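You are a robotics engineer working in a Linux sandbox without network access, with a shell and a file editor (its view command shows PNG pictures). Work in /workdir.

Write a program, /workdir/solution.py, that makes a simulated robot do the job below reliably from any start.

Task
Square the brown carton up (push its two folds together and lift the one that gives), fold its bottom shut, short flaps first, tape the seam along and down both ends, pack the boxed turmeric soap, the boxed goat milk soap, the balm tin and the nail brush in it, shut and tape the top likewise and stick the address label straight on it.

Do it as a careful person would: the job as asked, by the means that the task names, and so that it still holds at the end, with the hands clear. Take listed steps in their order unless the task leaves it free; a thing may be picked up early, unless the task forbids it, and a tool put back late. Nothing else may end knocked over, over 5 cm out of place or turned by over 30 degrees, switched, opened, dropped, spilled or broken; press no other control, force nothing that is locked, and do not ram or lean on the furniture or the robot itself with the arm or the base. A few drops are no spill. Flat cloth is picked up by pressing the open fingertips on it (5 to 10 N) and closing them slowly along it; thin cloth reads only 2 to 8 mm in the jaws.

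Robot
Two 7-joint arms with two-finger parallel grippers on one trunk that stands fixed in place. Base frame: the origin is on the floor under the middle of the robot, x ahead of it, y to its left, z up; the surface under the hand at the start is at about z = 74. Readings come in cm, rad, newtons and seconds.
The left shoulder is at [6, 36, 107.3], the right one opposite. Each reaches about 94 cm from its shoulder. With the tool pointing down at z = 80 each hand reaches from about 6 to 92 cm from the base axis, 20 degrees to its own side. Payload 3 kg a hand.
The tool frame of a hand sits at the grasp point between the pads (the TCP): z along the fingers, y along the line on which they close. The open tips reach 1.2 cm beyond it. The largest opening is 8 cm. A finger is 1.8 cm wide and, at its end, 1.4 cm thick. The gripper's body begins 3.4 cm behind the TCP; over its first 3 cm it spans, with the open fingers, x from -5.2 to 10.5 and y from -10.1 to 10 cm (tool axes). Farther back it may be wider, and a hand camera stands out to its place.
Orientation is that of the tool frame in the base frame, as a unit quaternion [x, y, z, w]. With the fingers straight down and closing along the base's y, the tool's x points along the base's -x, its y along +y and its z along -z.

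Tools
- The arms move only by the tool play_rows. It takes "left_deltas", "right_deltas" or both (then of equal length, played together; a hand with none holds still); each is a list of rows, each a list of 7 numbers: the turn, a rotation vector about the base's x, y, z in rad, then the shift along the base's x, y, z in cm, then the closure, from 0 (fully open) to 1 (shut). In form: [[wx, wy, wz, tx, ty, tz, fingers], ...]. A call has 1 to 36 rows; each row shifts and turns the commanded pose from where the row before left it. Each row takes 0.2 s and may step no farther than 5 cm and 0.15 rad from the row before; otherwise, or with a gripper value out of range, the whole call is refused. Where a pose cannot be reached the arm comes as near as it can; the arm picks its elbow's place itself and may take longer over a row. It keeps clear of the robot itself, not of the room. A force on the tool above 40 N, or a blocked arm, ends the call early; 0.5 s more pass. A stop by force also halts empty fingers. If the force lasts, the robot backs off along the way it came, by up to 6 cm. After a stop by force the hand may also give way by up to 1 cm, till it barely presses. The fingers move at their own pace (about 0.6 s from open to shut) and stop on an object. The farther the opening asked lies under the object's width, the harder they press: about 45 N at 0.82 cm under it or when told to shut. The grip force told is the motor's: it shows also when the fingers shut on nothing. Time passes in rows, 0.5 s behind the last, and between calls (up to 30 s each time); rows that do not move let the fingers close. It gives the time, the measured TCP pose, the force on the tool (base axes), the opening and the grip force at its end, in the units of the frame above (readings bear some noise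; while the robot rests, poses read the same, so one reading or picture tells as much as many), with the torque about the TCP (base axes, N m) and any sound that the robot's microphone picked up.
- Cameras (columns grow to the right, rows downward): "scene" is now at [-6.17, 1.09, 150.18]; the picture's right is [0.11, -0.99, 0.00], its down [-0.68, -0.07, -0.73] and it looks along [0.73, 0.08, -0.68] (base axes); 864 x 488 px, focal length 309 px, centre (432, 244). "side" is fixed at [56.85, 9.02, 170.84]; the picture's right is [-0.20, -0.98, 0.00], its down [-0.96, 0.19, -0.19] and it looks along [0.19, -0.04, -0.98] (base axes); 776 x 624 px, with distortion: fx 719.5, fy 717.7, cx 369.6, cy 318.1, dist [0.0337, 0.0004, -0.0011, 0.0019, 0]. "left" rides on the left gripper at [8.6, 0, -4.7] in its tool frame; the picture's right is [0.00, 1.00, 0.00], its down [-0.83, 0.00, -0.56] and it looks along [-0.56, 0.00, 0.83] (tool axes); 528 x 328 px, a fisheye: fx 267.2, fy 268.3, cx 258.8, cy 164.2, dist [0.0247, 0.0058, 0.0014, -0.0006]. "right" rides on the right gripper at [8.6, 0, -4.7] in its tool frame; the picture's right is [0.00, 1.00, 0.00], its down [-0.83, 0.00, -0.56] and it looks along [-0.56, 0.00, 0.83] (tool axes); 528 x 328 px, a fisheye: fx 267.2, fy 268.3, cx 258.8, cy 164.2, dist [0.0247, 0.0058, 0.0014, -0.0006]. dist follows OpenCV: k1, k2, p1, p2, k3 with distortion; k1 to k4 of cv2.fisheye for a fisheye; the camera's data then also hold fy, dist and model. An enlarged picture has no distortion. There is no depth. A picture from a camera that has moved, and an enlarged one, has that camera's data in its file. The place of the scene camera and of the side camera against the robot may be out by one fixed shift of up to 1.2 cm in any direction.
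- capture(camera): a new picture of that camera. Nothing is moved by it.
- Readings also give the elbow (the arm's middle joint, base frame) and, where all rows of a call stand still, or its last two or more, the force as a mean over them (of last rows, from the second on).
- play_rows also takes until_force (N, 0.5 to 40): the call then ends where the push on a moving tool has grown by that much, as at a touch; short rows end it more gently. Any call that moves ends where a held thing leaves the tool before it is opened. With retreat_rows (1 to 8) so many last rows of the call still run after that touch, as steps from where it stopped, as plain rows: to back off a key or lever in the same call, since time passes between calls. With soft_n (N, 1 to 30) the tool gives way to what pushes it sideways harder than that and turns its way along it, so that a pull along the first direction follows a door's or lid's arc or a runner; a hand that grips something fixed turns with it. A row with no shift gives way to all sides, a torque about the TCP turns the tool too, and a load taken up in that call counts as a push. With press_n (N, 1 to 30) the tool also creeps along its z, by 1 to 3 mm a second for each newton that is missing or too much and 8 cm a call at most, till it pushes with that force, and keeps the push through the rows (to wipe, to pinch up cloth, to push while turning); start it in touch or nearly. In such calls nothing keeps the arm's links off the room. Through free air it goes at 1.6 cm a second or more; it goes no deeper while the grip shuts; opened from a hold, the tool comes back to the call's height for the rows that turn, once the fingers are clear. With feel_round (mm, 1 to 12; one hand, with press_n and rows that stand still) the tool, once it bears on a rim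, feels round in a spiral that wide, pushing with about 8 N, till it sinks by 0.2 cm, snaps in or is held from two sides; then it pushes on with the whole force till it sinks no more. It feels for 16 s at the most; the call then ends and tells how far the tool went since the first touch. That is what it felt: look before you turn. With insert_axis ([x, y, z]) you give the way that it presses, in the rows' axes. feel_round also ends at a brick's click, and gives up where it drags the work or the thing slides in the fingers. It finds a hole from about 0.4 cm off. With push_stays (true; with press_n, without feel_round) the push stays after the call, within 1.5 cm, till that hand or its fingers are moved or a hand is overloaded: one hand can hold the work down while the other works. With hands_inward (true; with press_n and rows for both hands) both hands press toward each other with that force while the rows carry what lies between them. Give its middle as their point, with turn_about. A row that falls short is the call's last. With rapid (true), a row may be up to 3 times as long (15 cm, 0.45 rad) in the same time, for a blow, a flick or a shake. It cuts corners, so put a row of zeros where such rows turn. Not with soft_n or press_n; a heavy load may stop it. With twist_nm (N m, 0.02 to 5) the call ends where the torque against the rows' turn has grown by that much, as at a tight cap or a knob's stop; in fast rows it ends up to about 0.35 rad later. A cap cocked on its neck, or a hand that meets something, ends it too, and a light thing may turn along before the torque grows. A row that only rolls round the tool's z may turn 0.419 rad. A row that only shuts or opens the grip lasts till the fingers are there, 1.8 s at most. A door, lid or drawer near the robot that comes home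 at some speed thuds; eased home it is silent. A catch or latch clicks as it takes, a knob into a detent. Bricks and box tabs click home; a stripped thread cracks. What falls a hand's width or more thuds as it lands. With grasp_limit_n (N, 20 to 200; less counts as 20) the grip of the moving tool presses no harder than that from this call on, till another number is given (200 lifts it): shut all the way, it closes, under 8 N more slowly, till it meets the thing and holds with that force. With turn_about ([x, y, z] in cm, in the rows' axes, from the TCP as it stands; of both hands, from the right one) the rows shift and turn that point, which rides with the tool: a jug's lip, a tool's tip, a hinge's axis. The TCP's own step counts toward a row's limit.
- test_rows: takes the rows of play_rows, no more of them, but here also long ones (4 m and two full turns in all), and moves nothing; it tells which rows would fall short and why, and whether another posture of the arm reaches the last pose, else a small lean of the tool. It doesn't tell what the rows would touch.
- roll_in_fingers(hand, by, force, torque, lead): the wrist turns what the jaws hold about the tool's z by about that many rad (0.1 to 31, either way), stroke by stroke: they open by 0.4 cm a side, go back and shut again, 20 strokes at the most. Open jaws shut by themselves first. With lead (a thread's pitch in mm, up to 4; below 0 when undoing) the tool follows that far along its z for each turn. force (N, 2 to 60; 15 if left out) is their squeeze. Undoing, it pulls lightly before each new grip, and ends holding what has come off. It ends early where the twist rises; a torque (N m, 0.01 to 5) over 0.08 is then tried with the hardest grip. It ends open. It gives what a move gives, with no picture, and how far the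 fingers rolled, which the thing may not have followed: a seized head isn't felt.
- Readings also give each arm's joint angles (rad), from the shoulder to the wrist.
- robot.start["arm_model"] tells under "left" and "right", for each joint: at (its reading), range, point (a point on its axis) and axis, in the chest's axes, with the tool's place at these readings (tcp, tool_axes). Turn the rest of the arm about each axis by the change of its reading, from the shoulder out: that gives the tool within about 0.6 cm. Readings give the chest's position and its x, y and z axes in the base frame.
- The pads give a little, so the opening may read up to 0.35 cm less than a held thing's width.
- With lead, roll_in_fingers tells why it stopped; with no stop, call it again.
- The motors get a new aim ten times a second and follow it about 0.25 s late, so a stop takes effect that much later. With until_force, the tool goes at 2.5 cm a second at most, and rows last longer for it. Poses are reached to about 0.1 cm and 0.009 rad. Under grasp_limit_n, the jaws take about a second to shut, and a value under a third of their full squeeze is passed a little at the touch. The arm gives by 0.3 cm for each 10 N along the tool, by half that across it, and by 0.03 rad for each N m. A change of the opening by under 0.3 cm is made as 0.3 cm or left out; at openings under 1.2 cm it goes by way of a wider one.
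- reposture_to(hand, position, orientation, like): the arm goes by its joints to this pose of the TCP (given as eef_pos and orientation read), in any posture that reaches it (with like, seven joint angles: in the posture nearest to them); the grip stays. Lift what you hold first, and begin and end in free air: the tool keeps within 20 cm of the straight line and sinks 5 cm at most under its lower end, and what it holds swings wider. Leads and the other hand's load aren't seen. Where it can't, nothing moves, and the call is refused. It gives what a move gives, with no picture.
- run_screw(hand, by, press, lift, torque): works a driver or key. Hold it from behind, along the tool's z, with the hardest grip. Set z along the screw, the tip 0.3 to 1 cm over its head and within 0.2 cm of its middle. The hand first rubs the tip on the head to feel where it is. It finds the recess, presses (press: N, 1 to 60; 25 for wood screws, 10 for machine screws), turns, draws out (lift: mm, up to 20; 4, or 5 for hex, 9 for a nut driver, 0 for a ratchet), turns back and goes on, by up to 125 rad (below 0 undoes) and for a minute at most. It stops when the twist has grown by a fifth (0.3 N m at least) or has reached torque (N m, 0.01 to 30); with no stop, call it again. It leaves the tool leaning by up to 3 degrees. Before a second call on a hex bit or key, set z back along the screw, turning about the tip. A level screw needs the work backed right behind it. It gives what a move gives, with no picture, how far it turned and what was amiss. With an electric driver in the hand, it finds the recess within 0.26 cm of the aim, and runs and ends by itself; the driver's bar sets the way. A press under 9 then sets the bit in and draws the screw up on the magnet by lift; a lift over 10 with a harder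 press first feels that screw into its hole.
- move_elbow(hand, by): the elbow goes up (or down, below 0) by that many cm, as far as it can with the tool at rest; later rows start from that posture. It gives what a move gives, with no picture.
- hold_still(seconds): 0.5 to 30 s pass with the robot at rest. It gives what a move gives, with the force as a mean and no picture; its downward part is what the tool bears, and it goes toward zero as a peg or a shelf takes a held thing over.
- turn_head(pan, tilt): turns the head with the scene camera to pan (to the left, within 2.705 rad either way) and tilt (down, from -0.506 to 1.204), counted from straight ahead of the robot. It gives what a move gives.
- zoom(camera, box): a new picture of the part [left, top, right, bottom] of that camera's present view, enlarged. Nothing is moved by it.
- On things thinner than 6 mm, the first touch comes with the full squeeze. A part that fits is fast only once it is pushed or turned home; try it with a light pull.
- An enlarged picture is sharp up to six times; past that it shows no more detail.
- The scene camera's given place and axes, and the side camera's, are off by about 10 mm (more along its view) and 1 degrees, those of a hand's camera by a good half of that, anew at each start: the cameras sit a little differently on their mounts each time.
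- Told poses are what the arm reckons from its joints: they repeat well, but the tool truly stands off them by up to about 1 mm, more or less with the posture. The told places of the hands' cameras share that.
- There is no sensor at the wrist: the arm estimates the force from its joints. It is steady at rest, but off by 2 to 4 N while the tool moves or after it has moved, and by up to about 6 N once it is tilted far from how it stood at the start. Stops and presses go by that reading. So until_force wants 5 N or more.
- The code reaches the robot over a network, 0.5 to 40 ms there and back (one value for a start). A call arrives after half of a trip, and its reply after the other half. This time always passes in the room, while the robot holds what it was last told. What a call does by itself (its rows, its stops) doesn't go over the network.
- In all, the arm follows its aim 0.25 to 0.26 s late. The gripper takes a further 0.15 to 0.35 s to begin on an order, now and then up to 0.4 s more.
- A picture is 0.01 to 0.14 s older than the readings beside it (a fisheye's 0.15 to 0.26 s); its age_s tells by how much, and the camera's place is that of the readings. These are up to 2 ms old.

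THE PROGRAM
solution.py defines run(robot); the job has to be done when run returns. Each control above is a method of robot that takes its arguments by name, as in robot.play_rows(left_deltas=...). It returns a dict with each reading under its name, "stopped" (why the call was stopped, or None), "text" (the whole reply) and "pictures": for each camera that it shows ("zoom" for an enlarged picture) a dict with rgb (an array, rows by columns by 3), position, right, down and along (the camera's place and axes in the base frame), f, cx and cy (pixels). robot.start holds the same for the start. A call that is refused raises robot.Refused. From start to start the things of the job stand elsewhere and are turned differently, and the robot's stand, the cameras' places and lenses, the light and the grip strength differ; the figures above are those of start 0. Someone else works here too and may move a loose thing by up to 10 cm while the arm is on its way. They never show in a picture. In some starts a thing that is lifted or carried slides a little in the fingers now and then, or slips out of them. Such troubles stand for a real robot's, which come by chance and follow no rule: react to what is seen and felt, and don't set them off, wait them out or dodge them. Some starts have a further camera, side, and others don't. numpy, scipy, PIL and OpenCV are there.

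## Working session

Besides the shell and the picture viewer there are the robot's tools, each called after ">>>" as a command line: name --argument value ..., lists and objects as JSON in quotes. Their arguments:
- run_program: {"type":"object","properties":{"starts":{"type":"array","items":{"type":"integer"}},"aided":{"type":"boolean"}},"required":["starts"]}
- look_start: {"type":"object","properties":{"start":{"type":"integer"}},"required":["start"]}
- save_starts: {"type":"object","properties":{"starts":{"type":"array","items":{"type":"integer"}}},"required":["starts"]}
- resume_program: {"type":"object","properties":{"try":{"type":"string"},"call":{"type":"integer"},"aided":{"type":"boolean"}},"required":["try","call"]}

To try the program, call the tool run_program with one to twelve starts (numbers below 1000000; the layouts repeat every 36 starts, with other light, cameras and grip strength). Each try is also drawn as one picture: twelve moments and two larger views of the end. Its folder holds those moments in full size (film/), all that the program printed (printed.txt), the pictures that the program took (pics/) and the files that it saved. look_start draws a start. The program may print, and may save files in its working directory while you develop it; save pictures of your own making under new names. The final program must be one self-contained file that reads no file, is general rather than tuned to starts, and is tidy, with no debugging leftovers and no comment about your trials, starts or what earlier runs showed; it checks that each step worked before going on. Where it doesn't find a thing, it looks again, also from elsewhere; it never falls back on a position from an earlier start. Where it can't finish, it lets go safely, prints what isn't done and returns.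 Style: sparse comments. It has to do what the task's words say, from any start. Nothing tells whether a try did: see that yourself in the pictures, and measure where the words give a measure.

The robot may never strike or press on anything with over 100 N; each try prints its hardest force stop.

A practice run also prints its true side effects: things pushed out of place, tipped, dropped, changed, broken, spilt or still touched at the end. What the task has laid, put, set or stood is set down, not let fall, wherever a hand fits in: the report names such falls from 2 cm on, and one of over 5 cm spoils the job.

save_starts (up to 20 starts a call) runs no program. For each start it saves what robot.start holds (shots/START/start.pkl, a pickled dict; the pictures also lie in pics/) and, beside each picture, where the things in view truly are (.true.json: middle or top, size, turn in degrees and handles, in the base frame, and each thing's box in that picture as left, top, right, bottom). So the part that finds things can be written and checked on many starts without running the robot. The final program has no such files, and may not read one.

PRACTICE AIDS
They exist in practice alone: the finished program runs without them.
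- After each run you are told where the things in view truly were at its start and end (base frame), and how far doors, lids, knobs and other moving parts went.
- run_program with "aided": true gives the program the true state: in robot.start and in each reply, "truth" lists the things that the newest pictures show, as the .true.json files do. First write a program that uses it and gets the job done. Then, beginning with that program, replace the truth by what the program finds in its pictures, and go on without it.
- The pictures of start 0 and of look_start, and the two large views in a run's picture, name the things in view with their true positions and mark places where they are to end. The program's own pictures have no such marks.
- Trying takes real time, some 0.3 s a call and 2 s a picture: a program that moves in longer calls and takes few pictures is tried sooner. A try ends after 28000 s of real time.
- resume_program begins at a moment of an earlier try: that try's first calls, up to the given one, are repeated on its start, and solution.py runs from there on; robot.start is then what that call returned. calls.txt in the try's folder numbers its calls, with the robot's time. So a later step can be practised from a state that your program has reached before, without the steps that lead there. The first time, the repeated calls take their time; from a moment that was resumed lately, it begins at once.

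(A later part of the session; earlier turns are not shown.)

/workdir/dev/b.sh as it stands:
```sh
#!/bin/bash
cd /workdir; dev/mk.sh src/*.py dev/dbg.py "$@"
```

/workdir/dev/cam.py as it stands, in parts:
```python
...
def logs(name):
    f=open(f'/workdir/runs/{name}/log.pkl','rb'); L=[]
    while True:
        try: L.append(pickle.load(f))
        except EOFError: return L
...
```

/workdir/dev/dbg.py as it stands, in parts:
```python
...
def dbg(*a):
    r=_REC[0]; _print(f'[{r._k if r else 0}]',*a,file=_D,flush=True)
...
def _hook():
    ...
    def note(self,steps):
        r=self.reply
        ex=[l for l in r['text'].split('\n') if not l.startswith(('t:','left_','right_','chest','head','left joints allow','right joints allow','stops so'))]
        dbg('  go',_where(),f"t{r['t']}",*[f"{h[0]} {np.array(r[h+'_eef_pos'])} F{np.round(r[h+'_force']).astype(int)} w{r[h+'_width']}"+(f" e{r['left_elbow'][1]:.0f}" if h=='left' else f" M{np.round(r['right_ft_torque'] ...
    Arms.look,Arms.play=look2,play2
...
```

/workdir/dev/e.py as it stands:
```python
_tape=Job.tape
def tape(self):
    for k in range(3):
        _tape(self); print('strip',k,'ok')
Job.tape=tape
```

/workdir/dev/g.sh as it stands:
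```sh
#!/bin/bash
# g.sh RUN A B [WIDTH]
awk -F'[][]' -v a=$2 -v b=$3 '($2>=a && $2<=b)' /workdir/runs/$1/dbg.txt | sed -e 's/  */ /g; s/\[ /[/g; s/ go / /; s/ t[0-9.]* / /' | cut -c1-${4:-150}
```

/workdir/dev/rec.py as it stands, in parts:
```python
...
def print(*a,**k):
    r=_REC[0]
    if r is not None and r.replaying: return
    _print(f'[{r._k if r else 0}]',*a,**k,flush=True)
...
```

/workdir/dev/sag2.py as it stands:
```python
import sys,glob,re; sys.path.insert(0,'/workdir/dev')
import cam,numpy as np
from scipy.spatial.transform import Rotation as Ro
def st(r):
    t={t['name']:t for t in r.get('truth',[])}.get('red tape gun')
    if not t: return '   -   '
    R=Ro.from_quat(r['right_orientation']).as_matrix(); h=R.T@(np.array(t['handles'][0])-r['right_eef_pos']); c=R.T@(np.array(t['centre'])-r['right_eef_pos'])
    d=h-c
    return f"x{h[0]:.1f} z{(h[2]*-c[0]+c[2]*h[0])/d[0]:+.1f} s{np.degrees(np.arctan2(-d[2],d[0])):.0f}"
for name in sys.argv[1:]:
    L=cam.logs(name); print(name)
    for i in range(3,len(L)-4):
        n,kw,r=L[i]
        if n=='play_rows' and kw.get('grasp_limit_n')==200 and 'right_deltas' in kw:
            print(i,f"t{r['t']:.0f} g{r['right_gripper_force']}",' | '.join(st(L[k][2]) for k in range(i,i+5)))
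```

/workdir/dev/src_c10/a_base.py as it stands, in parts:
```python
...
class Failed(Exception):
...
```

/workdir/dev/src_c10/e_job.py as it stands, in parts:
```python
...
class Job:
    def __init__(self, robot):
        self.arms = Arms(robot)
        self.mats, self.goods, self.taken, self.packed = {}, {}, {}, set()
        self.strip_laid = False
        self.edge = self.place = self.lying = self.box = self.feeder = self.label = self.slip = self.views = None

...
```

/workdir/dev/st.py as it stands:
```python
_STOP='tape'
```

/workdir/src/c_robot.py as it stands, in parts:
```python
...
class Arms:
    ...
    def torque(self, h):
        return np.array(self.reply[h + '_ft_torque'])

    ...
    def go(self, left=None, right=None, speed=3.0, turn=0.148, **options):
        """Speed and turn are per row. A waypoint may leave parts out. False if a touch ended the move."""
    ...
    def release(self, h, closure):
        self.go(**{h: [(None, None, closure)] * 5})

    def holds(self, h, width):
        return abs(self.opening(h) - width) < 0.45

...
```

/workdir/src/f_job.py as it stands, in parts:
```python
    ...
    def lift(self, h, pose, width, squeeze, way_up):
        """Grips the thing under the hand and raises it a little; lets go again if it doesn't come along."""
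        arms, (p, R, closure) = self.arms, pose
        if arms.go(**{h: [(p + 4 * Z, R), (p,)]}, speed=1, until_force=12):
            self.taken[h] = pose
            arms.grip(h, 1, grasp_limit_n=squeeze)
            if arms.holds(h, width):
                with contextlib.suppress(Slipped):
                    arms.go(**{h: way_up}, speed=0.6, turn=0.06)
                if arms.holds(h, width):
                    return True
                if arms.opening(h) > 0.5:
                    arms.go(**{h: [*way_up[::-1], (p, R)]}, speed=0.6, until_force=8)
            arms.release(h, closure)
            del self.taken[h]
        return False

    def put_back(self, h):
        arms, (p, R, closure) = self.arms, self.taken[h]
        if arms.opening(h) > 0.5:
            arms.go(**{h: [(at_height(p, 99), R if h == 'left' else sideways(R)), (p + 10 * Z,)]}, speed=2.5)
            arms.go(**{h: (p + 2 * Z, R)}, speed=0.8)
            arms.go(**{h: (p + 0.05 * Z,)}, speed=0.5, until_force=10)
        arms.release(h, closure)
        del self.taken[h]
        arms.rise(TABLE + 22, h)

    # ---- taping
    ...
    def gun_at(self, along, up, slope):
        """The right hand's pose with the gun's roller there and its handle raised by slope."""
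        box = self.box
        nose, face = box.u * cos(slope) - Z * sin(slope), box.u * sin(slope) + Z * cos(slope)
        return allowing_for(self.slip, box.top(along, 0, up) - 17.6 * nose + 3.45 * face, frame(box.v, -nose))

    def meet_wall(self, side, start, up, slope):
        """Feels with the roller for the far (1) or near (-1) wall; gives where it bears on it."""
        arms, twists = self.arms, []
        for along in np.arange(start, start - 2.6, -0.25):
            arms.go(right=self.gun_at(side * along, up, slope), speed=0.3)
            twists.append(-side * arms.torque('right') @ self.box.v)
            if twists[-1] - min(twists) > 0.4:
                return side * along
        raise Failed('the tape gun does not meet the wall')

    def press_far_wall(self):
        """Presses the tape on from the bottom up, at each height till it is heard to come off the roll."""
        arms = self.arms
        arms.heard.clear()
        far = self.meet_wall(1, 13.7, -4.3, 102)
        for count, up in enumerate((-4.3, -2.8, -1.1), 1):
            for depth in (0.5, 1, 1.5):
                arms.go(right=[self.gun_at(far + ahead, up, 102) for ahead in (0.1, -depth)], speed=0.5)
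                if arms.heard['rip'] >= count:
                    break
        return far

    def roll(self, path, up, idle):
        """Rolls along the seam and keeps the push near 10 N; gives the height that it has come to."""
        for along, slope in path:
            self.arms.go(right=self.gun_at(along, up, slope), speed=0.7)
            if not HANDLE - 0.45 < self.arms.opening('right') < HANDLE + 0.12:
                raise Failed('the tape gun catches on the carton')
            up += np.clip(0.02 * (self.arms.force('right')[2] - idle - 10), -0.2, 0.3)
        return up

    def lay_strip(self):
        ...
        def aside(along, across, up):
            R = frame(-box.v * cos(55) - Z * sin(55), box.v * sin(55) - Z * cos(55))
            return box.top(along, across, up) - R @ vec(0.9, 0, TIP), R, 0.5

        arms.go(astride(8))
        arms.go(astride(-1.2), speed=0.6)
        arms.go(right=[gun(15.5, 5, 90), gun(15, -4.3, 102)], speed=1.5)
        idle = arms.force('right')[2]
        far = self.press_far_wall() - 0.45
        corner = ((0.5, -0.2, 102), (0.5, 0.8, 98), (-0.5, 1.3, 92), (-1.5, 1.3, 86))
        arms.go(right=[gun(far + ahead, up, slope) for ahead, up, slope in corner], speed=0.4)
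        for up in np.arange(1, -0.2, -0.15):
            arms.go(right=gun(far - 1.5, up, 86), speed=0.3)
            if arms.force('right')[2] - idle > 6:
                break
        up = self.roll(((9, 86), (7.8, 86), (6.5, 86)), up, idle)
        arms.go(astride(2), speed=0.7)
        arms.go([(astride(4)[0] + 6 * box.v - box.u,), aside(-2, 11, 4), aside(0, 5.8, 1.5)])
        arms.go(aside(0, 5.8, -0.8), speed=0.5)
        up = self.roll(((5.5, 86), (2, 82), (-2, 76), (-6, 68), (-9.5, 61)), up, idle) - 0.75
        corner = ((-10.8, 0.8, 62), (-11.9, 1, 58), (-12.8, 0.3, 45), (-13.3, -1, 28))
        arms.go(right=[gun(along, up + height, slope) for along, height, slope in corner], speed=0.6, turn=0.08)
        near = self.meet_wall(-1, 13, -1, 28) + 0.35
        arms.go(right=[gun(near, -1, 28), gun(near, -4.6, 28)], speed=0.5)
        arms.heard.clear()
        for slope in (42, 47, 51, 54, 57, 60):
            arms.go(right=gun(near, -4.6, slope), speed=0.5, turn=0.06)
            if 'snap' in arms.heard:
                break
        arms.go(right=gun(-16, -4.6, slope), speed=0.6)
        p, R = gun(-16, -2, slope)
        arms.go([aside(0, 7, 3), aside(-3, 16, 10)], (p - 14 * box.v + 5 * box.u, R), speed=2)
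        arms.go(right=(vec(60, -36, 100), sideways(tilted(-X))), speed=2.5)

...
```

>>> resume_program --try "077_start117" --call 148 --aided true

```text
start 117: the program ran to its end; ended at 768 s after 329 calls; force stops 0; side effects: none; picture: runs/083_start117/film.png
truly, at the start (base frame, cm): brown carton middle [72.2, 2.6, 74.2], turned -93.0 degrees; boxed turmeric soap middle [62.4, 22.2, 75.8], turned -84.0 degrees; brown carton inside top [67.9, 2.8, 81.8], turned -93.0 degrees; boxed goat milk soap middle [61.6, 34.2, 75.8], turned -79.0 degrees; balm tin middle [72.4, 22.4, 75.8], turned -86.0 degrees; nail brush middle [72.0, 34.4, 75.9], turned -92.0 degrees; address label middle [85.9, 26.1, 81.5], turned -126.0 degrees; brown carton back wall middle [71.4, -12.4, 75.1], turned to 178.0 degrees (shut 90.0, open 0.0); brown carton back bottom flap middle [62.7, -12.0, 75.1], turned to 0.0 degrees (shut 90.0, open 0.0); brown carton right bottom flap middle [62.9, -15.5, 74.4], turned to -0.0 degrees (shut 90.0, open 0.0); brown carton back top flap middle [80.0, -12.9, 75.1], turned to 0.0 degrees (shut 90.0, open 0.0); goods mat middle [67.2, 28.5, 74.2], turned -86.0 degrees; red tape gun middle [72.2, -37.4, 77.4], turned 10.0 degrees; brown carton front bottom flap middle [63.5, 3.0, 74.2], turned to 0.0 degrees (shut 90.0, open 0.0); brown carton left bottom flap middle [64.1, 6.5, 74.8], turned to 0.0 degrees (shut 90.0, open 0.0); brown carton left wall middle [72.3, 6.1, 74.8], turned to 2.0 degrees (shut 90.0, open 0.0)
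truly, at the end (base frame, cm): brown carton middle [69.6, 3.1, 86.4], turned 164.0 degrees; boxed turmeric soap middle [65.4, 21.7, 75.8], turned -71.0 degrees; brown carton inside top [67.5, -4.3, 90.6], turned 164.0 degrees; boxed goat milk soap middle [61.6, 34.2, 75.8], turned -79.0 degrees; balm tin middle [72.4, 22.4, 75.8], turned -86.0 degrees; nail brush middle [72.0, 34.4, 75.9], turned -92.0 degrees; address label middle [85.9, 26.1, 81.5], turned -126.0 degrees; brown carton front bottom flap middle [68.5, -0.5, 91.2], turned to 90.5 degrees (shut 90.0, open 0.0); brown carton back bottom flap middle [66.2, -7.9, 91.2], turned to 90.4 degrees (shut 90.0, open 0.0); brown carton left bottom flap middle [74.5, -6.2, 90.5], turned to 94.5 degrees (shut 90.0, open 0.0); brown carton right bottom flap middle [60.3, -2.3, 90.7], turned to 91.9 degrees (shut 90.0, open 0.0); brown carton back wall middle [65.2, -11.6, 86.4], turned to 90.9 degrees (shut 90.0, open 0.0); brown carton left wall middle [78.2, -7.3, 86.4], turned to 89.1 degrees (shut 90.0, open 0.0); brown carton right wall middle [56.6, -1.2, 86.4], turned to 89.1 degrees (shut 90.0, open 0.0); brown carton front top flap middle [69.5, 3.0, 77.8], turned to 1.6 degrees (shut 90.0, open 0.0); brown carton back top flap middle [65.2, -11.6, 77.8], turned to 0.8 degrees (shut 90.0, open 0.0)
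truly, parts that move: brown carton back wall turns from 90 (shut) to 0 (open) degrees: 178 at the start, 90.7 to 178 on the way, 90.9 at the end; brown carton back bottom flap turns from 90 (shut) to 0 (open) degrees: 0 at the start, 0 to 90.4 on the way, 90.4 at the end; brown carton right bottom flap turns from 90 (shut) to 0 (open) degrees: -0 at the start, -0 to 91.9 on the way, 91.9 at the end; brown carton back top flap turns from 90 (shut) to 0 (open) degrees: 0 at the start, 0 to 2.2 on the way, 0.8 at the end; brown carton front bottom flap turns from 90 (shut) to 0 (open) degrees: 0 at the start, 0 to 90.5 on the way, 90.5 at the end; brown carton left bottom flap turns from 90 (shut) to 0 (open) degrees: 0 at the start, 0 to 94.7 on the way, 94.5 at the end; brown carton left wall turns from 90 (shut) to 0 (open) degrees: 2 at the start, 2 to 89.3 on the way, 89.1 at the end; brown carton right wall turns from 90 (shut) to 0 (open) degrees: 89.3 at the start, 89.1 to 89.3 on the way, 89.1 at the end
[317] strip 0 ok
[397] strip 1 ok
[477] strip 2 ok
```

```bash
cd /workdir; python3 dev/sag2.py 083_start117; grep -E "far_wall|heard|TAPED|MISHAP|held_gun" runs/083_start117/dbg.txt | awk -F'[][]' '$2>148' | sed -e 's/  */ /g; s/ go / /; s/ t[0-9.]* / /' | cut -c1-150 | grep -v "roll:"
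```

```text
083_start117
156 t240 g22.9 x6.1 z+0.1 s-0 | x6.2 z+0.1 s1 | x6.2 z+0.1 s0 | x6.2 z+0.1 s0 | x6.2 z+0.1 s0
245 t382 g23.5 x5.8 z+0.0 s0 | x5.9 z+0.0 s0 | x5.9 z+0.0 s0 | x5.9 z+0.0 s0 | x5.9 z+0.0 s0
325 t512 g23.5 x5.9 z+0.1 s-0 | x6.0 z+0.1 s-0 | x6.0 z+0.2 s-0 | x6.0 z+0.2 s0 | x6.0 z+0.2 s0
405 t646 g22.5 x5.7 z+0.2 s-0 | x5.7 z+0.2 s-0 | x5.7 z+0.2 s0 | x5.7 z+0.2 s-0 | x5.7 z+0.2 s-0
[165] SEE held_gun [0.21 0.17 0.02] 0.81 | TRUE [6.21 0.01 0.07] [-3.09 1.75 0.14] 59.0 90
[177] press_far_wall:1141 r [ 84.83 -10.04 103.49] F[ 6 -4 -4] w2.23 M[-0.1 -0.7 0.5] >> heard: rip
[178] press_far_wall:1141 r [ 84.83 -10. 105.1 ] F[ 7 -3 -3] w2.23 M[-0.1 -0.6 0.3] >> heard: rip
[179] press_far_wall:1141 r [ 84.83 -10.03 106.74] F[ 6 0 -4] w2.23 M[-0.1 -0.6 0.3] >> heard: rip
[183] lay_strip:1175 r [ 78.74 -8.14 110.08] F[ 2 -1 5] w2.21 M[-0.1 0.2 0.3] >> heard: rip
[198] lay_strip:1184 r [ 41.08 2.85 101.4 ] F[ 2 0 -5] w2.21 M[0.4 0.1 0.6] >> heard: rip
[202] meet_wall:1128 r [ 41.97 2.66 101.67] F[-2 0 -2] w2.21 M[0.2 0.7 0.5] >> heard: rip
[205] lay_strip:1189 r [ 46.63 1.27 101.97] F[-2 0 -4] w2.3 M[0. 0.6 0.1] >> heard: snap
[229] TAPED 0.0 True
[229] TAPED -11.3 False
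[229] MISHAP the tape does not reach down both ends ['tape:1480', 'tape:1215'] None
[254] SEE held_gun [-0.04 0.19 0.43] 0.80 | TRUE [5.91 0.01 0. ] [-3.39 1.74 0.02] 66.0 91
[266] press_far_wall:1141 r [ 85.01 -9.81 103.77] F[ 8 -3 -3] w2.23 M[-0.1 -0.4 0.5] >> heard: rip
[267] press_far_wall:1141 r [ 84.99 -9.85 105.22] F[ 7 -1 -4] w2.23 M[-0.3 -0.4 0.4] >> heard: rip
[268] press_far_wall:1141 r [ 84.89 -9.86 106.87] F[ 6 -3 -4] w2.23 M[-0.1 -0.6 0.3] >> heard: rip
[271] lay_strip:1175 r [ 78.74 -7.92 110.41] F[1 0 3] w2.21 M[0.2 0.2 0.2] >> heard: rip
[287] lay_strip:1184 r [ 40.81 2.97 101.56] F[ 2 -2 -2] w2.21 M[0. 0.3 0.5] >> heard: rip
[291] lay_strip:1186 r [41.89 2.63 98.2 ] F[-1 1 -2] w2.23 M[0.2 0.6 0.5] >> heard: rip, rip
[292] lay_strip:1189 r [ 45.01 1.76 101.3 ] F[ 1 -1 -5] w2.25 M[0.3 0.5 0.5] >> heard: rip
[293] lay_strip:1189 r [ 46.26 1.42 102.16] F[-1 1 -4] w2.25 M[0. 0.4 0. ] >> heard: snap
[317] TAPED 0.0 True
[317] TAPED -11.3 True
[317] TAPED 11.3 True
[334] SEE held_gun [-0.06 0.27 -0.4 ] 0.78 | TRUE [ 5.91 -0.06 0.16] [-3.4 1.73 0.19] 44.0 91
[345] press_far_wall:1141 r [ 85.11 -9.9 103.87] F[ 6 -3 -5] w2.23 M[-0.1 -0.7 0.4] >> heard: rip
[346] press_far_wall:1141 r [ 85.12 -10.03 105.44] F[ 8 -1 -4] w2.23 M[-0. -0.4 0.5] >> heard: rip
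[347] press_far_wall:1141 r [ 85.09 -10. 107.07] F[ 7 -2 -3] w2.23 M[-0. -0.4 0.5] >> heard: rip
[350] lay_strip:1175 r [ 78.96 -8.14 110.36] F[ 2 -1 1] w2.21 M[0.1 0.2 0.4] >> heard: rip
[367] lay_strip:1184 r [ 40.75 2.81 101.71] F[ 4 0 -3] w2.21 M[-0. 0.4 0.6] >> heard: rip
[372] meet_wall:1128 r [ 41.89 2.49 101.8 ] F[-3 -2 -3] w2.23 M[0. 0.8 0.4] >> heard: rip
[374] lay_strip:1186 r [42.59 2.26 98.16] F[ 0 0 -1] w2.32 M[0. 0.8 0.3] >> heard: rip
[376] lay_strip:1189 r [ 46.92 1.01 102.16] F[ 1 -2 -6] w2.35 M[0.4 0.2 0.3] >> heard: snap
[397] TAPED 0.0 True
[397] TAPED -11.3 True
[397] TAPED 11.3 True
[414] SEE held_gun [-0.26 0.35 -0.25] 0.78 | TRUE [5.75 0.01 0.23] [-3.65 1.74 0.22] 73.0 91
[425] press_far_wall:1141 r [ 85.14 -10.02 104.22] F[ 5 -3 -4] w2.23 M[-0.1 -0.6 0.2] >> heard: rip
[426] press_far_wall:1141 r [ 85.13 -10.07 105.71] F[ 6 -2 -3] w2.23 M[-0.1 -0.6 0.3] >> heard: rip
[427] press_far_wall:1141 r [ 85.12 -10.04 107.38] F[ 7 -2 -3] w2.23 M[-0. -0.5 0.4] >> heard: rip
[431] lay_strip:1175 r [ 78.88 -8.1 110.59] F[ 2 -2 2] w2.21 M[-0. 0.2 0.4] >> heard: rip
[454] lay_strip:1186 r [41.91 2.37 98.51] F[-2 1 -1] w2.25 M[-0.1 0.6 0.2] >> heard: rip
[455] lay_strip:1189 r [ 45.08 1.41 101.59] F[ 1 1 -5] w2.25 M[0.4 0.4 0.3] >> heard: rip
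[456] lay_strip:1189 r [ 46.31 1.1 102.53] F[ 0 1 -5] w2.28 M[0.2 0.2 0.1] >> heard: snap
[477] TAPED 0.0 True
[477] TAPED -11.3 True
[477] TAPED 11.3 True
```

```bash
cd /workdir; python3 - <<'E'
def sub(f,a,b):
    s=open(f).read(); assert s.count(a)==1,(f,a,s.count(a)); open(f,'w').write(s.replace(a,b))
f='src/f_job.py'
s=open(f).read()
a=s.index("    def meet_wall("); b=s.index("    def roll(self")
s=s[:a]+'''    def meet_wall(self, side, start, up, slope):
        """Feels with the roller for the far (1) or near (-1) wall; gives where it bears on it."""
        arms, twists = self.arms, []
        for along in np.arange(start, start - 2.6, -0.25):
            arms.go(right=self.gun_at(side * along, up, slope), speed=0.3)
            twists.append(-side * arms.torque('right') @ self.box.v)
            if twists[-1] - min(twists) > 0.4:
                return side * along
        raise Failed('the tape gun does not meet the wall')

    def tape_wall(self, side, start, heights, slope):
        """Presses the tape on at one height after the other, harder till more is heard to come off the roll."""
        arms = self.arms
        arms.heard.clear()
        wall = self.meet_wall(side, start, heights[0], slope)
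        for count, up in enumerate(heights, 1):
            for depth in (0.45, 0.85, 1.25):
                arms.go(right=[self.gun_at(wall + side * gap, up, slope) for gap in (0.1, -depth)], speed=0.5)
                if arms.heard['rip'] >= count:
                    break
        return wall - 0.4 * side

'''+s[b:]
open(f,'w').write(s)
sub(f,"far = self.press_far_wall() - 0.45","far = self.tape_wall(1, 13.7, (-4.3, -2.8, -1.1), 102)")
sub(f,'''        near = self.meet_wall(-1, 13, -1, 28) + 0.35
        arms.go(right=[gun(near, -1, 28), gun(near, -4.6, 28)], speed=0.5)
''','''        near = self.tape_wall(-1, 13, (-1, -2.6, -4.3), 28)
''')
sub(f,"gun(near, -4.6, slope)","gun(near, -4.3, slope)")
sub(f,"gun(-16, -4.6, slope)","gun(-16, -4.3, slope)")
s=open('dev/dbg.py').read().replace("'far_wall'","'tape_wall'"); open('dev/dbg.py','w').write(s)
E
dev/b.sh dev/e.py dev/st.py dev/stop.py @077_start117 148
```

```text
(no output)
```

>>> resume_program --try "077_start117" --call 148 --aided true

```text
start 117: the program ran to its end; ended at 647 s after 256 calls; force stops 0; side effects: none; picture: runs/084_start117/film.png
truly, at the start (base frame, cm): brown carton middle [72.2, 2.6, 74.2], turned -93.0 degrees; boxed turmeric soap middle [62.4, 22.2, 75.8], turned -84.0 degrees; brown carton inside top [67.9, 2.8, 81.8], turned -93.0 degrees; boxed goat milk soap middle [61.6, 34.2, 75.8], turned -79.0 degrees; balm tin middle [72.4, 22.4, 75.8], turned -86.0 degrees; nail brush middle [72.0, 34.4, 75.9], turned -92.0 degrees; address label middle [85.9, 26.1, 81.5], turned -126.0 degrees; brown carton back wall middle [71.4, -12.4, 75.1], turned to 178.0 degrees (shut 90.0, open 0.0); brown carton back bottom flap middle [62.7, -12.0, 75.1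], turned to 0.0 degrees (shut 90.0, open 0.0); brown carton right bottom flap middle [62.9, -15.5, 74.4], turned to -0.0 degrees (shut 90.0, open 0.0); brown carton back top flap middle [80.0, -12.9, 75.1], turned to 0.0 degrees (shut 90.0, open 0.0); goods mat middle [67.2, 28.5, 74.2], turned -86.0 degrees; red tape gun middle [72.2, -37.4, 77.4], turned 10.0 degrees; brown carton front bottom flap middle [63.5, 3.0, 74.2], turned to 0.0 degrees (shut 90.0, open 0.0); brown carton left bottom flap middle [64.1, 6.5, 74.8], turned to 0.0 degrees (shut 90.0, open 0.0); brown carton left wall middle [72.3, 6.1, 74.8], turned to 2.0 degrees (shut 90.0, open 0.0)
truly, at the end (base frame, cm): brown carton middle [69.5, 3.2, 86.4], turned 164.0 degrees; boxed turmeric soap middle [65.4, 21.7, 75.8], turned -71.0 degrees; brown carton inside top [67.4, -4.1, 90.6], turned 164.0 degrees; boxed goat milk soap middle [61.6, 34.2, 75.8], turned -79.0 degrees; balm tin middle [72.4, 22.4, 75.8], turned -86.0 degrees; nail brush middle [72.0, 34.4, 75.9], turned -92.0 degrees; address label middle [85.9, 26.1, 81.5], turned -126.0 degrees; brown carton front bottom flap middle [68.5, -0.4, 91.2], turned to 90.5 degrees (shut 90.0, open 0.0); brown carton back bottom flap middle [66.2, -7.8, 91.2], turned to 90.4 degrees (shut 90.0, open 0.0); brown carton right bottom flap middle [60.2, -2.2, 90.6], turned to 92.9 degrees (shut 90.0, open 0.0); brown carton left bottom flap middle [74.4, -6.1, 90.5], turned to 94.6 degrees (shut 90.0, open 0.0); brown carton back wall middle [65.1, -11.5, 86.4], turned to 90.9 degrees (shut 90.0, open 0.0); brown carton right wall middle [56.5, -1.1, 86.4], turned to 89.1 degrees (shut 90.0, open 0.0); brown carton left wall middle [78.1, -7.2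, 86.4], turned to 89.1 degrees (shut 90.0, open 0.0); brown carton front top flap middle [69.5, 3.1, 77.8], turned to 1.5 degrees (shut 90.0, open 0.0); brown carton back top flap middle [65.1, -11.4, 77.8], turned to 0.8 degrees (shut 90.0, open 0.0)
truly, parts that move: brown carton back wall turns from 90 (shut) to 0 (open) degrees: 178 at the start, 90.7 to 178 on the way, 90.9 at the end; brown carton back bottom flap turns from 90 (shut) to 0 (open) degrees: 0 at the start, 0 to 90.5 on the way, 90.4 at the end; brown carton right bottom flap turns from 90 (shut) to 0 (open) degrees: -0 at the start, -0 to 92.9 on the way, 92.9 at the end; brown carton back top flap turns from 90 (shut) to 0 (open) degrees: 0 at the start, -0.1 to 2.1 on the way, 0.8 at the end; brown carton front bottom flap turns from 90 (shut) to 0 (open) degrees: 0 at the start, 0 to 90.5 on the way, 90.5 at the end; brown carton left bottom flap turns from 90 (shut) to 0 (open) degrees: 0 at the start, 0 to 94.7 on the way, 94.6 at the end; brown carton left wall turns from 90 (shut) to 0 (open) degrees: 2 at the start, 2 to 89.3 on the way, 89.1 at the end; brown carton right wall turns from 90 (shut) to 0 (open) degrees: 89.3 at the start, 89.1 to 89.3 on the way, 89.1 at the end
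[234] strip 0 ok
[321] strip 1 ok
[404] strip 2 ok
```

```bash
cd /workdir; python3 dev/sag2.py 084_start117; grep -E "tape_wall|heard|TAPED|MISHAP|held_gun" runs/084_start117/dbg.txt | awk -F'[][]' '$2>148' | sed -e 's/  */ /g; s/ go / /; s/ t[0-9.]* / /' | cut -c1-130 | grep -v "roll:"
```

```text
084_start117
156 t240 g23.1 x6.2 z+0.0 s-0 | x6.2 z+0.0 s1 | x6.2 z+0.1 s1 | x6.3 z+0.1 s0 | x6.3 z+0.1 s0
242 t380 g23.3 x5.9 z+0.1 s0 | x6.0 z+0.1 s1 | x6.0 z+0.2 s6 | x6.0 z+0.1 s5 | x6.0 z+0.1 s5
329 t521 g23.3 x5.9 z+0.4 s0 | x6.0 z+0.4 s0 | x6.0 z+0.4 s1 | x6.0 z+0.4 s1 | x6.0 z+0.4 s1
[165] SEE held_gun [ 0.23 0.12 -0.15] 0.80 | TRUE [ 6.26 0.03 -0.04] [-3.14 1.73 0.11] 69.0 91
[177] tape_wall:1141 r [ 84.92 -9.91 103.48] F[ 7 -4 -4] w2.23 M[ 0. -0.6 0.5] >> heard: rip
[178] tape_wall:1141 r [ 84.88 -9.88 105.02] F[ 6 -2 -5] w2.23 M[-0. -0.7 0.2] >> heard: rip
[179] tape_wall:1141 r [ 84.91 -9.95 106.64] F[ 6 -3 -3] w2.23 M[-0.1 -0.5 0.3] >> heard: rip
[182] lay_strip:1175 r [ 78.87 -7.99 110.05] F[ 2 -2 0] w2.21 M[0.2 0.1 0.4] >> heard: rip
[198] lay_strip:1184 r [ 41.13 2.92 101.48] F[ 2 -2 -3] w2.21 M[0. 0.4 0.5] >> heard: rip
[202] meet_wall:1128 r [ 41.99 2.74 101.68] F[-1 1 -4] w2.21 M[0.4 0.7 0.3] >> heard: rip
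[203] tape_wall:1141 r [ 42.42 2.57 101.65] F[-2 0 -4] w2.28 M[0.2 0.8 0.2]
[204] tape_wall:1141 r [ 42.42 2.53 100.04] F[-1 1 -4] w2.28 M[0.3 0.6 0.4] >> heard: rip
[205] tape_wall:1141 r [42.47 2.56 98.37] F[-3 1 -4] w2.3 M[0.4 0.6 0.2]
[206] tape_wall:1141 r [42.82 2.48 98.4 ] F[-3 2 -4] w2.35 M[0.3 0.6 0.1] >> heard: rip
[210] lay_strip:1188 r [ 48.5 0.75 103.28] F[-1 -1 -4] w2.35 M[0.1 0.5 0.2] >> heard: snap
[234] TAPED 0.0 True
[234] TAPED -11.3 True
[234] TAPED 11.3 True
[251] SEE held_gun [0.1 0.27 5.41] 0.76 | TRUE [ 6.05 -0.03 -0.42] [-3.35 1.78 0.44] 72.0 95
[263] tape_wall:1141 r [ 85. -9.99 103.72] F[ 7 -3 -4] w2.23 M[-0.1 -0.4 0.5] >> heard: rip
[264] tape_wall:1141 r [ 84.96 -9.97 105.24] F[ 7 -2 -4] w2.23 M[-0.3 -0.5 0.2] >> heard: rip
[265] tape_wall:1141 r [ 84.98 -9.95 106.99] F[ 6 -3 -5] w2.23 M[ 0.1 -0.6 0.2] >> heard: rip
[269] lay_strip:1175 r [ 78.82 -8.13 110.25] F[ 4 -1 3] w2.21 M[0.3 0.4 0.4] >> heard: rip
[286] lay_strip:1184 r [ 40.95 2.82 101.57] F[ 3 -3 -4] w2.21 M[0.2 0.3 0.6] >> heard: rip
[290] meet_wall:1128 r [ 41.83 2.63 101.87] F[-3 0 -4] w2.21 M[0.3 0.8 0.1] >> heard: rip
[292] tape_wall:1141 r [ 42.56 2.36 101.87] F[-2 1 -4] w2.32 M[0.4 1. 0.4]
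[293] tape_wall:1141 r [ 42.55 2.44 100.34] F[-2 0 -2] w2.32 M[0. 0.8 0.2] >> heard: rip
[294] tape_wall:1141 r [42.53 2.36 98.63] F[ 0 -2 -3] w2.32 M[0.1 0.8 0.4]
[295] tape_wall:1141 r [42.89 2.29 98.55] F[-3 0 -3] w2.37 M[0.2 0.8 0.4]
[296] tape_wall:1141 r [43.27 2.17 98.56] F[-3 -1 -3] w2.46 M[0.1 0.8 0.2]
[300] lay_strip:1188 r [ 48.61 0.57 103.58] F[ 1 -1 -2] w2.37 M[0. 0.4 0.3] >> heard: snap
[321] TAPED 0.0 True
[321] TAPED -11.3 True
[321] TAPED 11.3 True
[338] SEE held_gun [0.06 0.49 0.18] 0.78 | TRUE [6.03 0.03 0.4 ] [-3.28 1.75 0.45] 55.0 91
[349] tape_wall:1141 r [ 85.19 -10.21 103.88] F[ 5 -2 -4] w2.21 M[ 0.1 -0.5 0.4] >> heard: rip
[350] tape_wall:1141 r [ 85.15 -10.2 105.53] F[ 7 0 -5] w2.21 M[ 0.1 -0.6 0.7] >> heard: rip
[351] tape_wall:1141 r [ 85.13 -10.2 107.19] F[ 9 -2 -4] w2.23 M[ 0.3 -0.4 0.8] >> heard: rip
[356] lay_strip:1175 r [ 79.04 -8.31 110.31] F[ 4 -1 2] w2.21 M[0.2 0.1 0.5] >> heard: rip
[371] lay_strip:1184 r [ 40.93 2.66 101.68] F[ 2 0 -3] w2.21 M[0.1 0.4 0.3] >> heard: rip
[375] meet_wall:1128 r [ 41.8 2.47 102.04] F[-2 0 -4] w2.21 M[0.3 0.7 0.2] >> heard: rip
[377] tape_wall:1141 r [ 42.44 2.23 102.09] F[-2 1 -4] w2.32 M[0.3 0.8 0.1]
[378] tape_wall:1141 r [ 42.47 2.23 100.46] F[-1 0 -2] w2.32 M[0.1 0.8 0.3] >> heard: rip
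[379] tape_wall:1141 r [42.47 2.22 98.79] F[-2 0 -3] w2.32 M[0. 0.7 0.3] >> heard: rip
[381] lay_strip:1188 r [ 46.81 1.02 102.73] F[-1 0 -4] w2.35 M[ 0. 0.4 -0.1] >> heard: snap
[404] TAPED 0.0 True
[404] TAPED -11.3 True
[404] TAPED 11.3 True
```

```bash
cd /workdir; python3 - <<'E'
def sub(f,a,b):
    s=open(f).read(); assert s.count(a)==1,(f,a,s.count(a)); open(f,'w').write(s.replace(a,b))
f='src/f_job.py'
sub(f,'''                arms.go(right=[self.gun_at(wall + side * gap, up, slope) for gap in (0.1, -depth)], speed=0.5)
                if arms.heard['rip'] >= count:
                    break
''','''                if arms.heard['rip'] < count:
                    arms.go(right=[self.gun_at(wall + side * gap, up, slope) for gap in (0.1, -depth)], speed=0.5)
''')
sub(f,"(-1, -2.6, -4.3)","(-1, -2.3, -4.2)")
sub(f,"gun(near, -4.3, slope)","gun(near, -4.2, slope)")
sub(f,"gun(-16, -4.3, slope)","gun(-16, -4.2, slope)")
E
grep -l "left the tool" runs/0[5-8]*/dbg.txt | while read f; do echo $f; grep -E "left the tool|thud" $f | sed -e 's/  */ /g' | cut -c1-220 | head -4; done; ls runs | wc -l; grep -c "" runs/07[0-7]*/dbg.txt | wc -l
```

```text
runs/072_start47/dbg.txt
[169] go lay_strip:1090 t260.5 r [ 83.71 -9.63 106.04] F[0 0 1] w0.0 M[ 0. 0.3 -0.4] >> heard: thud stopped in row 18 (right hand): the held thing left the tool; the commanded pose is now the measured one
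runs/077_start117/dbg.txt
[533] go put_back:1073 t930.1 r [ 68.83 -37.93 80.82] F[ 0 -1 2] w0.0 >> stopped in row 5 (right hand): the held thing left the tool; the commanded pose is now the measured one
[533] MISHAP a thing slipped out of the fingers ['tape:1180', 'fetch_gun:1107', 'put_back:1073'] stopped in row 5 (right hand): the held thing left the tool; the commanded pose is now the measured one
127
41
```

```bash
cd /workdir; python3 dev/sag2.py 072_start47; dev/g.sh 072_start47 152 175 170; python3 dev/t3.py 072_start47 156 170 18.3 | sed -e 's/box \[[^]]*\]//' | cut -c1-160; python3 - <<'E'
import sys,glob; sys.path.insert(0,'/workdir/dev')
import cam,numpy as np
# slides of the gun between grip and first look, over all logged runs
from scipy.spatial.transform import Rotation as Ro
for d in sorted(glob.glob('/workdir/runs/07[0-7]*')):
    n=d.split('/')[-1]
    try: L=cam.logs(n)
    except Exception: continue
    prev=None; o=[]
    for i in range(1,len(L)):
        r=L[i][2]
        if not isinstance(r,dict) or 'right_width' not in r: continue
        t={t['name']:t for t in r.get('truth',[])}.get('red tape gun')
        if t and abs(r['right_width']-2.2)<.2:
            R=Ro.from_quat(r['right_orientation']).as_matrix(); h=R.T@(np.array(t['handles'][0])-r['right_eef_pos']); c=R.T@(np.array(t['centre'])-r['right_eef_pos']); dd=h-c
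            s=np.array([h[0],(h[2]*-c[0]+c[2]*h[0])/dd[0]])
            if prev is not None and np.abs(s-prev).max()>.45: o.append(f'{i}:{(s-prev).round(1)}')
            prev=s
        elif abs(r['right_width']-2.2)>=.2: prev=None
    if o: print(n,*o[:6])
E
```

```text
072_start47
156 t233 g40.4 x4.9 z+0.2 s0 | x4.9 z+0.1 s1 | x4.9 z+0.2 s1 | x4.9 z+0.2 s1 | x4.9 z+0.2 s1
[152] take_gun:1026 r [69.52 -39.2 84.39] F[-1 -3 2] w6.39 M[0.2 0. -0.1]
[154] FIT take_gun:1027 [69.62 -39.33 8.39] 0.78
[155] lift:997 r [69.37 -39.26 77.58] F[1 -3 1] w6.39
[156] lift:999 r [69.38 -39.27 77.58] F[2 -4 1] w2.2
[157] lift:1001 r [69.4 -39.29 81.48] F[0 -3 -4] w2.2
[158] fetch_gun:1041 r [77.62 -24.44 116.86] F[0 0 -4] w2.2 M[0. 0.3 -0.4]
[159] find_box:687 l [68.07 4.77 107.44] F[2 1 0] w0.0 e29
[161] SEE find_box:687 standing [65.14 -3.53 -17.75 90.36 75.33 74.81 51.12 50.44] 0.89 | TRUE mid [65.2 -3.5 86.4] front [67.6, 3.8, 86.4] yaw 162.0 tilt 90 th 89.6 kB50
[162] fetch_gun:1044 l [70.34 -7.92 125.92] F[0 0 0] w8.0 e26
[163] fetch_gun:1044 l [70.84 -10.79 129.99] F[-1 0 0] w8.0 e25
[165] SEE held_gun [-0.33 0.16 0.35] 0.81 | TRUE [4.89 -0.06 0.14] [-4.42 1.67 0.15] 58.0 91
[166] lay_strip:1088 l [63.3 -3.38 103.56] F[0 -2 0] w8.0 e26
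[167] lay_strip:1088 l [62.56 -2.68 100.95] F[-1 1 2] w8.0 e26
[168] lay_strip:1089 l [62.54 -2.79 92.73] F[0 0 21] w7.9 e22
[169] lay_strip:1090 r [83.71 -9.63 106.04] F[0 0 1] w0.0 M[0. 0.3 -0.4] >> heard: thud stopped in row 18 (right hand): the held thing left the tool; the commanded pose i
[170] meet_wall:1061 r [82.66 -9.29 105.53] F[2 0 1] w0.0 M[0. 0.3 -0.1]
[171] meet_wall:1061 r [82.42 -9.23 105.54] F[1 -1 0] w0.0 M[0.1 0.3 -0.2]
[172] meet_wall:1061 r [82.11 -9.07 105.54] F[0 -1 1] w0.0 M[0.1 0.2 -0.2]
[173] meet_wall:1061 r [81.93 -9.03 105.5 ] F[0 -1 0] w0.0 M[0.1 0.2 -0.2]
[174] meet_wall:1061 r [81.68 -8.97 105.54] F[0 0 0] w0.0 M[0.2 0.2 -0.2]
[175] meet_wall:1061 r [81.4 -8.84 105.56] F[1 -1 0] w0.0 M[0.2 0.2 -0.1]
156 along 31.42 across -24.60 up -16.91 slope -0.0 M 0.17 Fu 2.9 Fz 1.1  w 2.2 gun h[4.92 0.09 0.18] c[-4.52  1.73  0.18]
157 along 31.39 across -24.51 up -13.04 slope 0.1 M 0.35 Fu 1.4 Fz -3.6  w 2.2 gun h[4.85 0.03 0.09] c[-4.42  1.74  0.17]
158 along 15.02 across -15.99 up 7.13 slope 89.4 M 0.31 Fu 0.2 Fz -3.6  w 2.2 gun h[ 4.94 -0.01  0.15] c[-4.48  1.73  0.29]
159 along 14.95 across -16.01 up 7.18 slope 89.7 M 0.28 Fu 0.6 Fz -3.9  w 2.2 gun h[4.9  0.02 0.18] c[-4.41  1.72  0.29]
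160 along 14.93 across -16.00 up 7.19 slope 89.7 M 0.28 Fu 0.5 Fz -3.9  w 2.2 gun h[4.89 0.04 0.17] c[-4.42  1.73  0.28]
162 along 14.87 across -16.07 up 7.19 slope 89.8 M 0.32 Fu 0.2 Fz -2.9  w 2.2 gun h[ 4.9  -0.03  0.15] c[-4.41  1.68  0.28]
163 along 14.84 across -16.10 up 7.20 slope 89.9 M 0.32 Fu -0.0 Fz -2.8  w 2.2 gun h[ 4.89 -0.03  0.21] c[-4.41  1.72  0.23]
164 along 14.83 across -16.14 up 7.20 slope 90.0 M 0.32 Fu -0.1 Fz -2.8  w 2.2 gun h[ 4.9  -0.04  0.21] c[-4.4   1.72  0.25]
166 along 14.83 across -16.12 up 7.20 slope 90.0 M 0.24 Fu -0.5 Fz -3.1  w 2.2 gun h[ 4.9  -0.04  0.19] c[-4.4   1.7   0.33]
167 along 14.83 across -16.13 up 7.19 slope 90.0 M 0.24 Fu -0.1 Fz -2.8  w 2.2 gun h[ 4.91 -0.04  0.2 ] c[-4.39  1.72  0.24]
168 along 14.83 across -16.13 up 7.22 slope 89.8 M 0.23 Fu 0.6 Fz -3.3  w 2.2 gun h[4.87 0.01 0.22] c[-4.44  1.75  0.25]
169 along 14.92 across -0.17 up -3.42 slope 93.5 M 0.26 Fu -0.3 Fz 1.0  w 0.0 gun h[-17.51  21.45  -4.42] c[-23.44  15.62   0.16] heard: thud
170 along 13.63 across -0.13 up -3.88 slope 94.1 M 0.33 Fu 1.6 Fz 0.8  w 0.0 gun h[-16.69  22.71  -4.42] c[-22.69  16.93   0.13]
073_start58 236:[-0.5 -0. ] 547:[-0.5 -0. ]
077_start117 521:[0.5 2.6] 605:[-0.1  2.2] 628:[-0.2  2.5] 629:[-0.3  1.1] 632:[ 0.3 -0.8]
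```

```bash
cd /workdir; python3 - <<'E'
def sub(f,a,b):
    s=open(f).read(); assert s.count(a)==1,(f,a,s.count(a)); open(f,'w').write(s.replace(a,b))
f='src/f_job.py'
sub(f,'''            self.taken[h] = pose
            arms.grip''','''            self.taken[h] = self.lost.get(h, pose)
            arms.grip''')
sub(f,'''                if arms.holds(h, width):
                    return True
''','''                if arms.holds(h, width):
                    self.lost.pop(h, None)
                    return True
''')
sub(f,'''            arms.go(**{h: (p + 0.05 * Z,)}, speed=0.5, until_force=10)
        arms.release(h, closure)
''','''            arms.go(**{h: (p + 0.05 * Z,)}, speed=0.5, until_force=10)
        else:
            self.lost[h] = self.taken[h]
        arms.release(h, closure)
''')
sub(f,'''    def put_back(self, h):
''','''    def put_back(self, h):
        """Sets the taken thing down where it belongs; if it has slipped out, that place is kept in mind."""
''')
sub('src/e_job.py',"self.mats, self.goods, self.taken, self.packed = {}, {}, {}, set()","self.mats, self.goods, self.taken, self.lost, self.packed = {}, {}, {}, {}, set()")
E
dev/b.sh
```

```text
(no output)
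```

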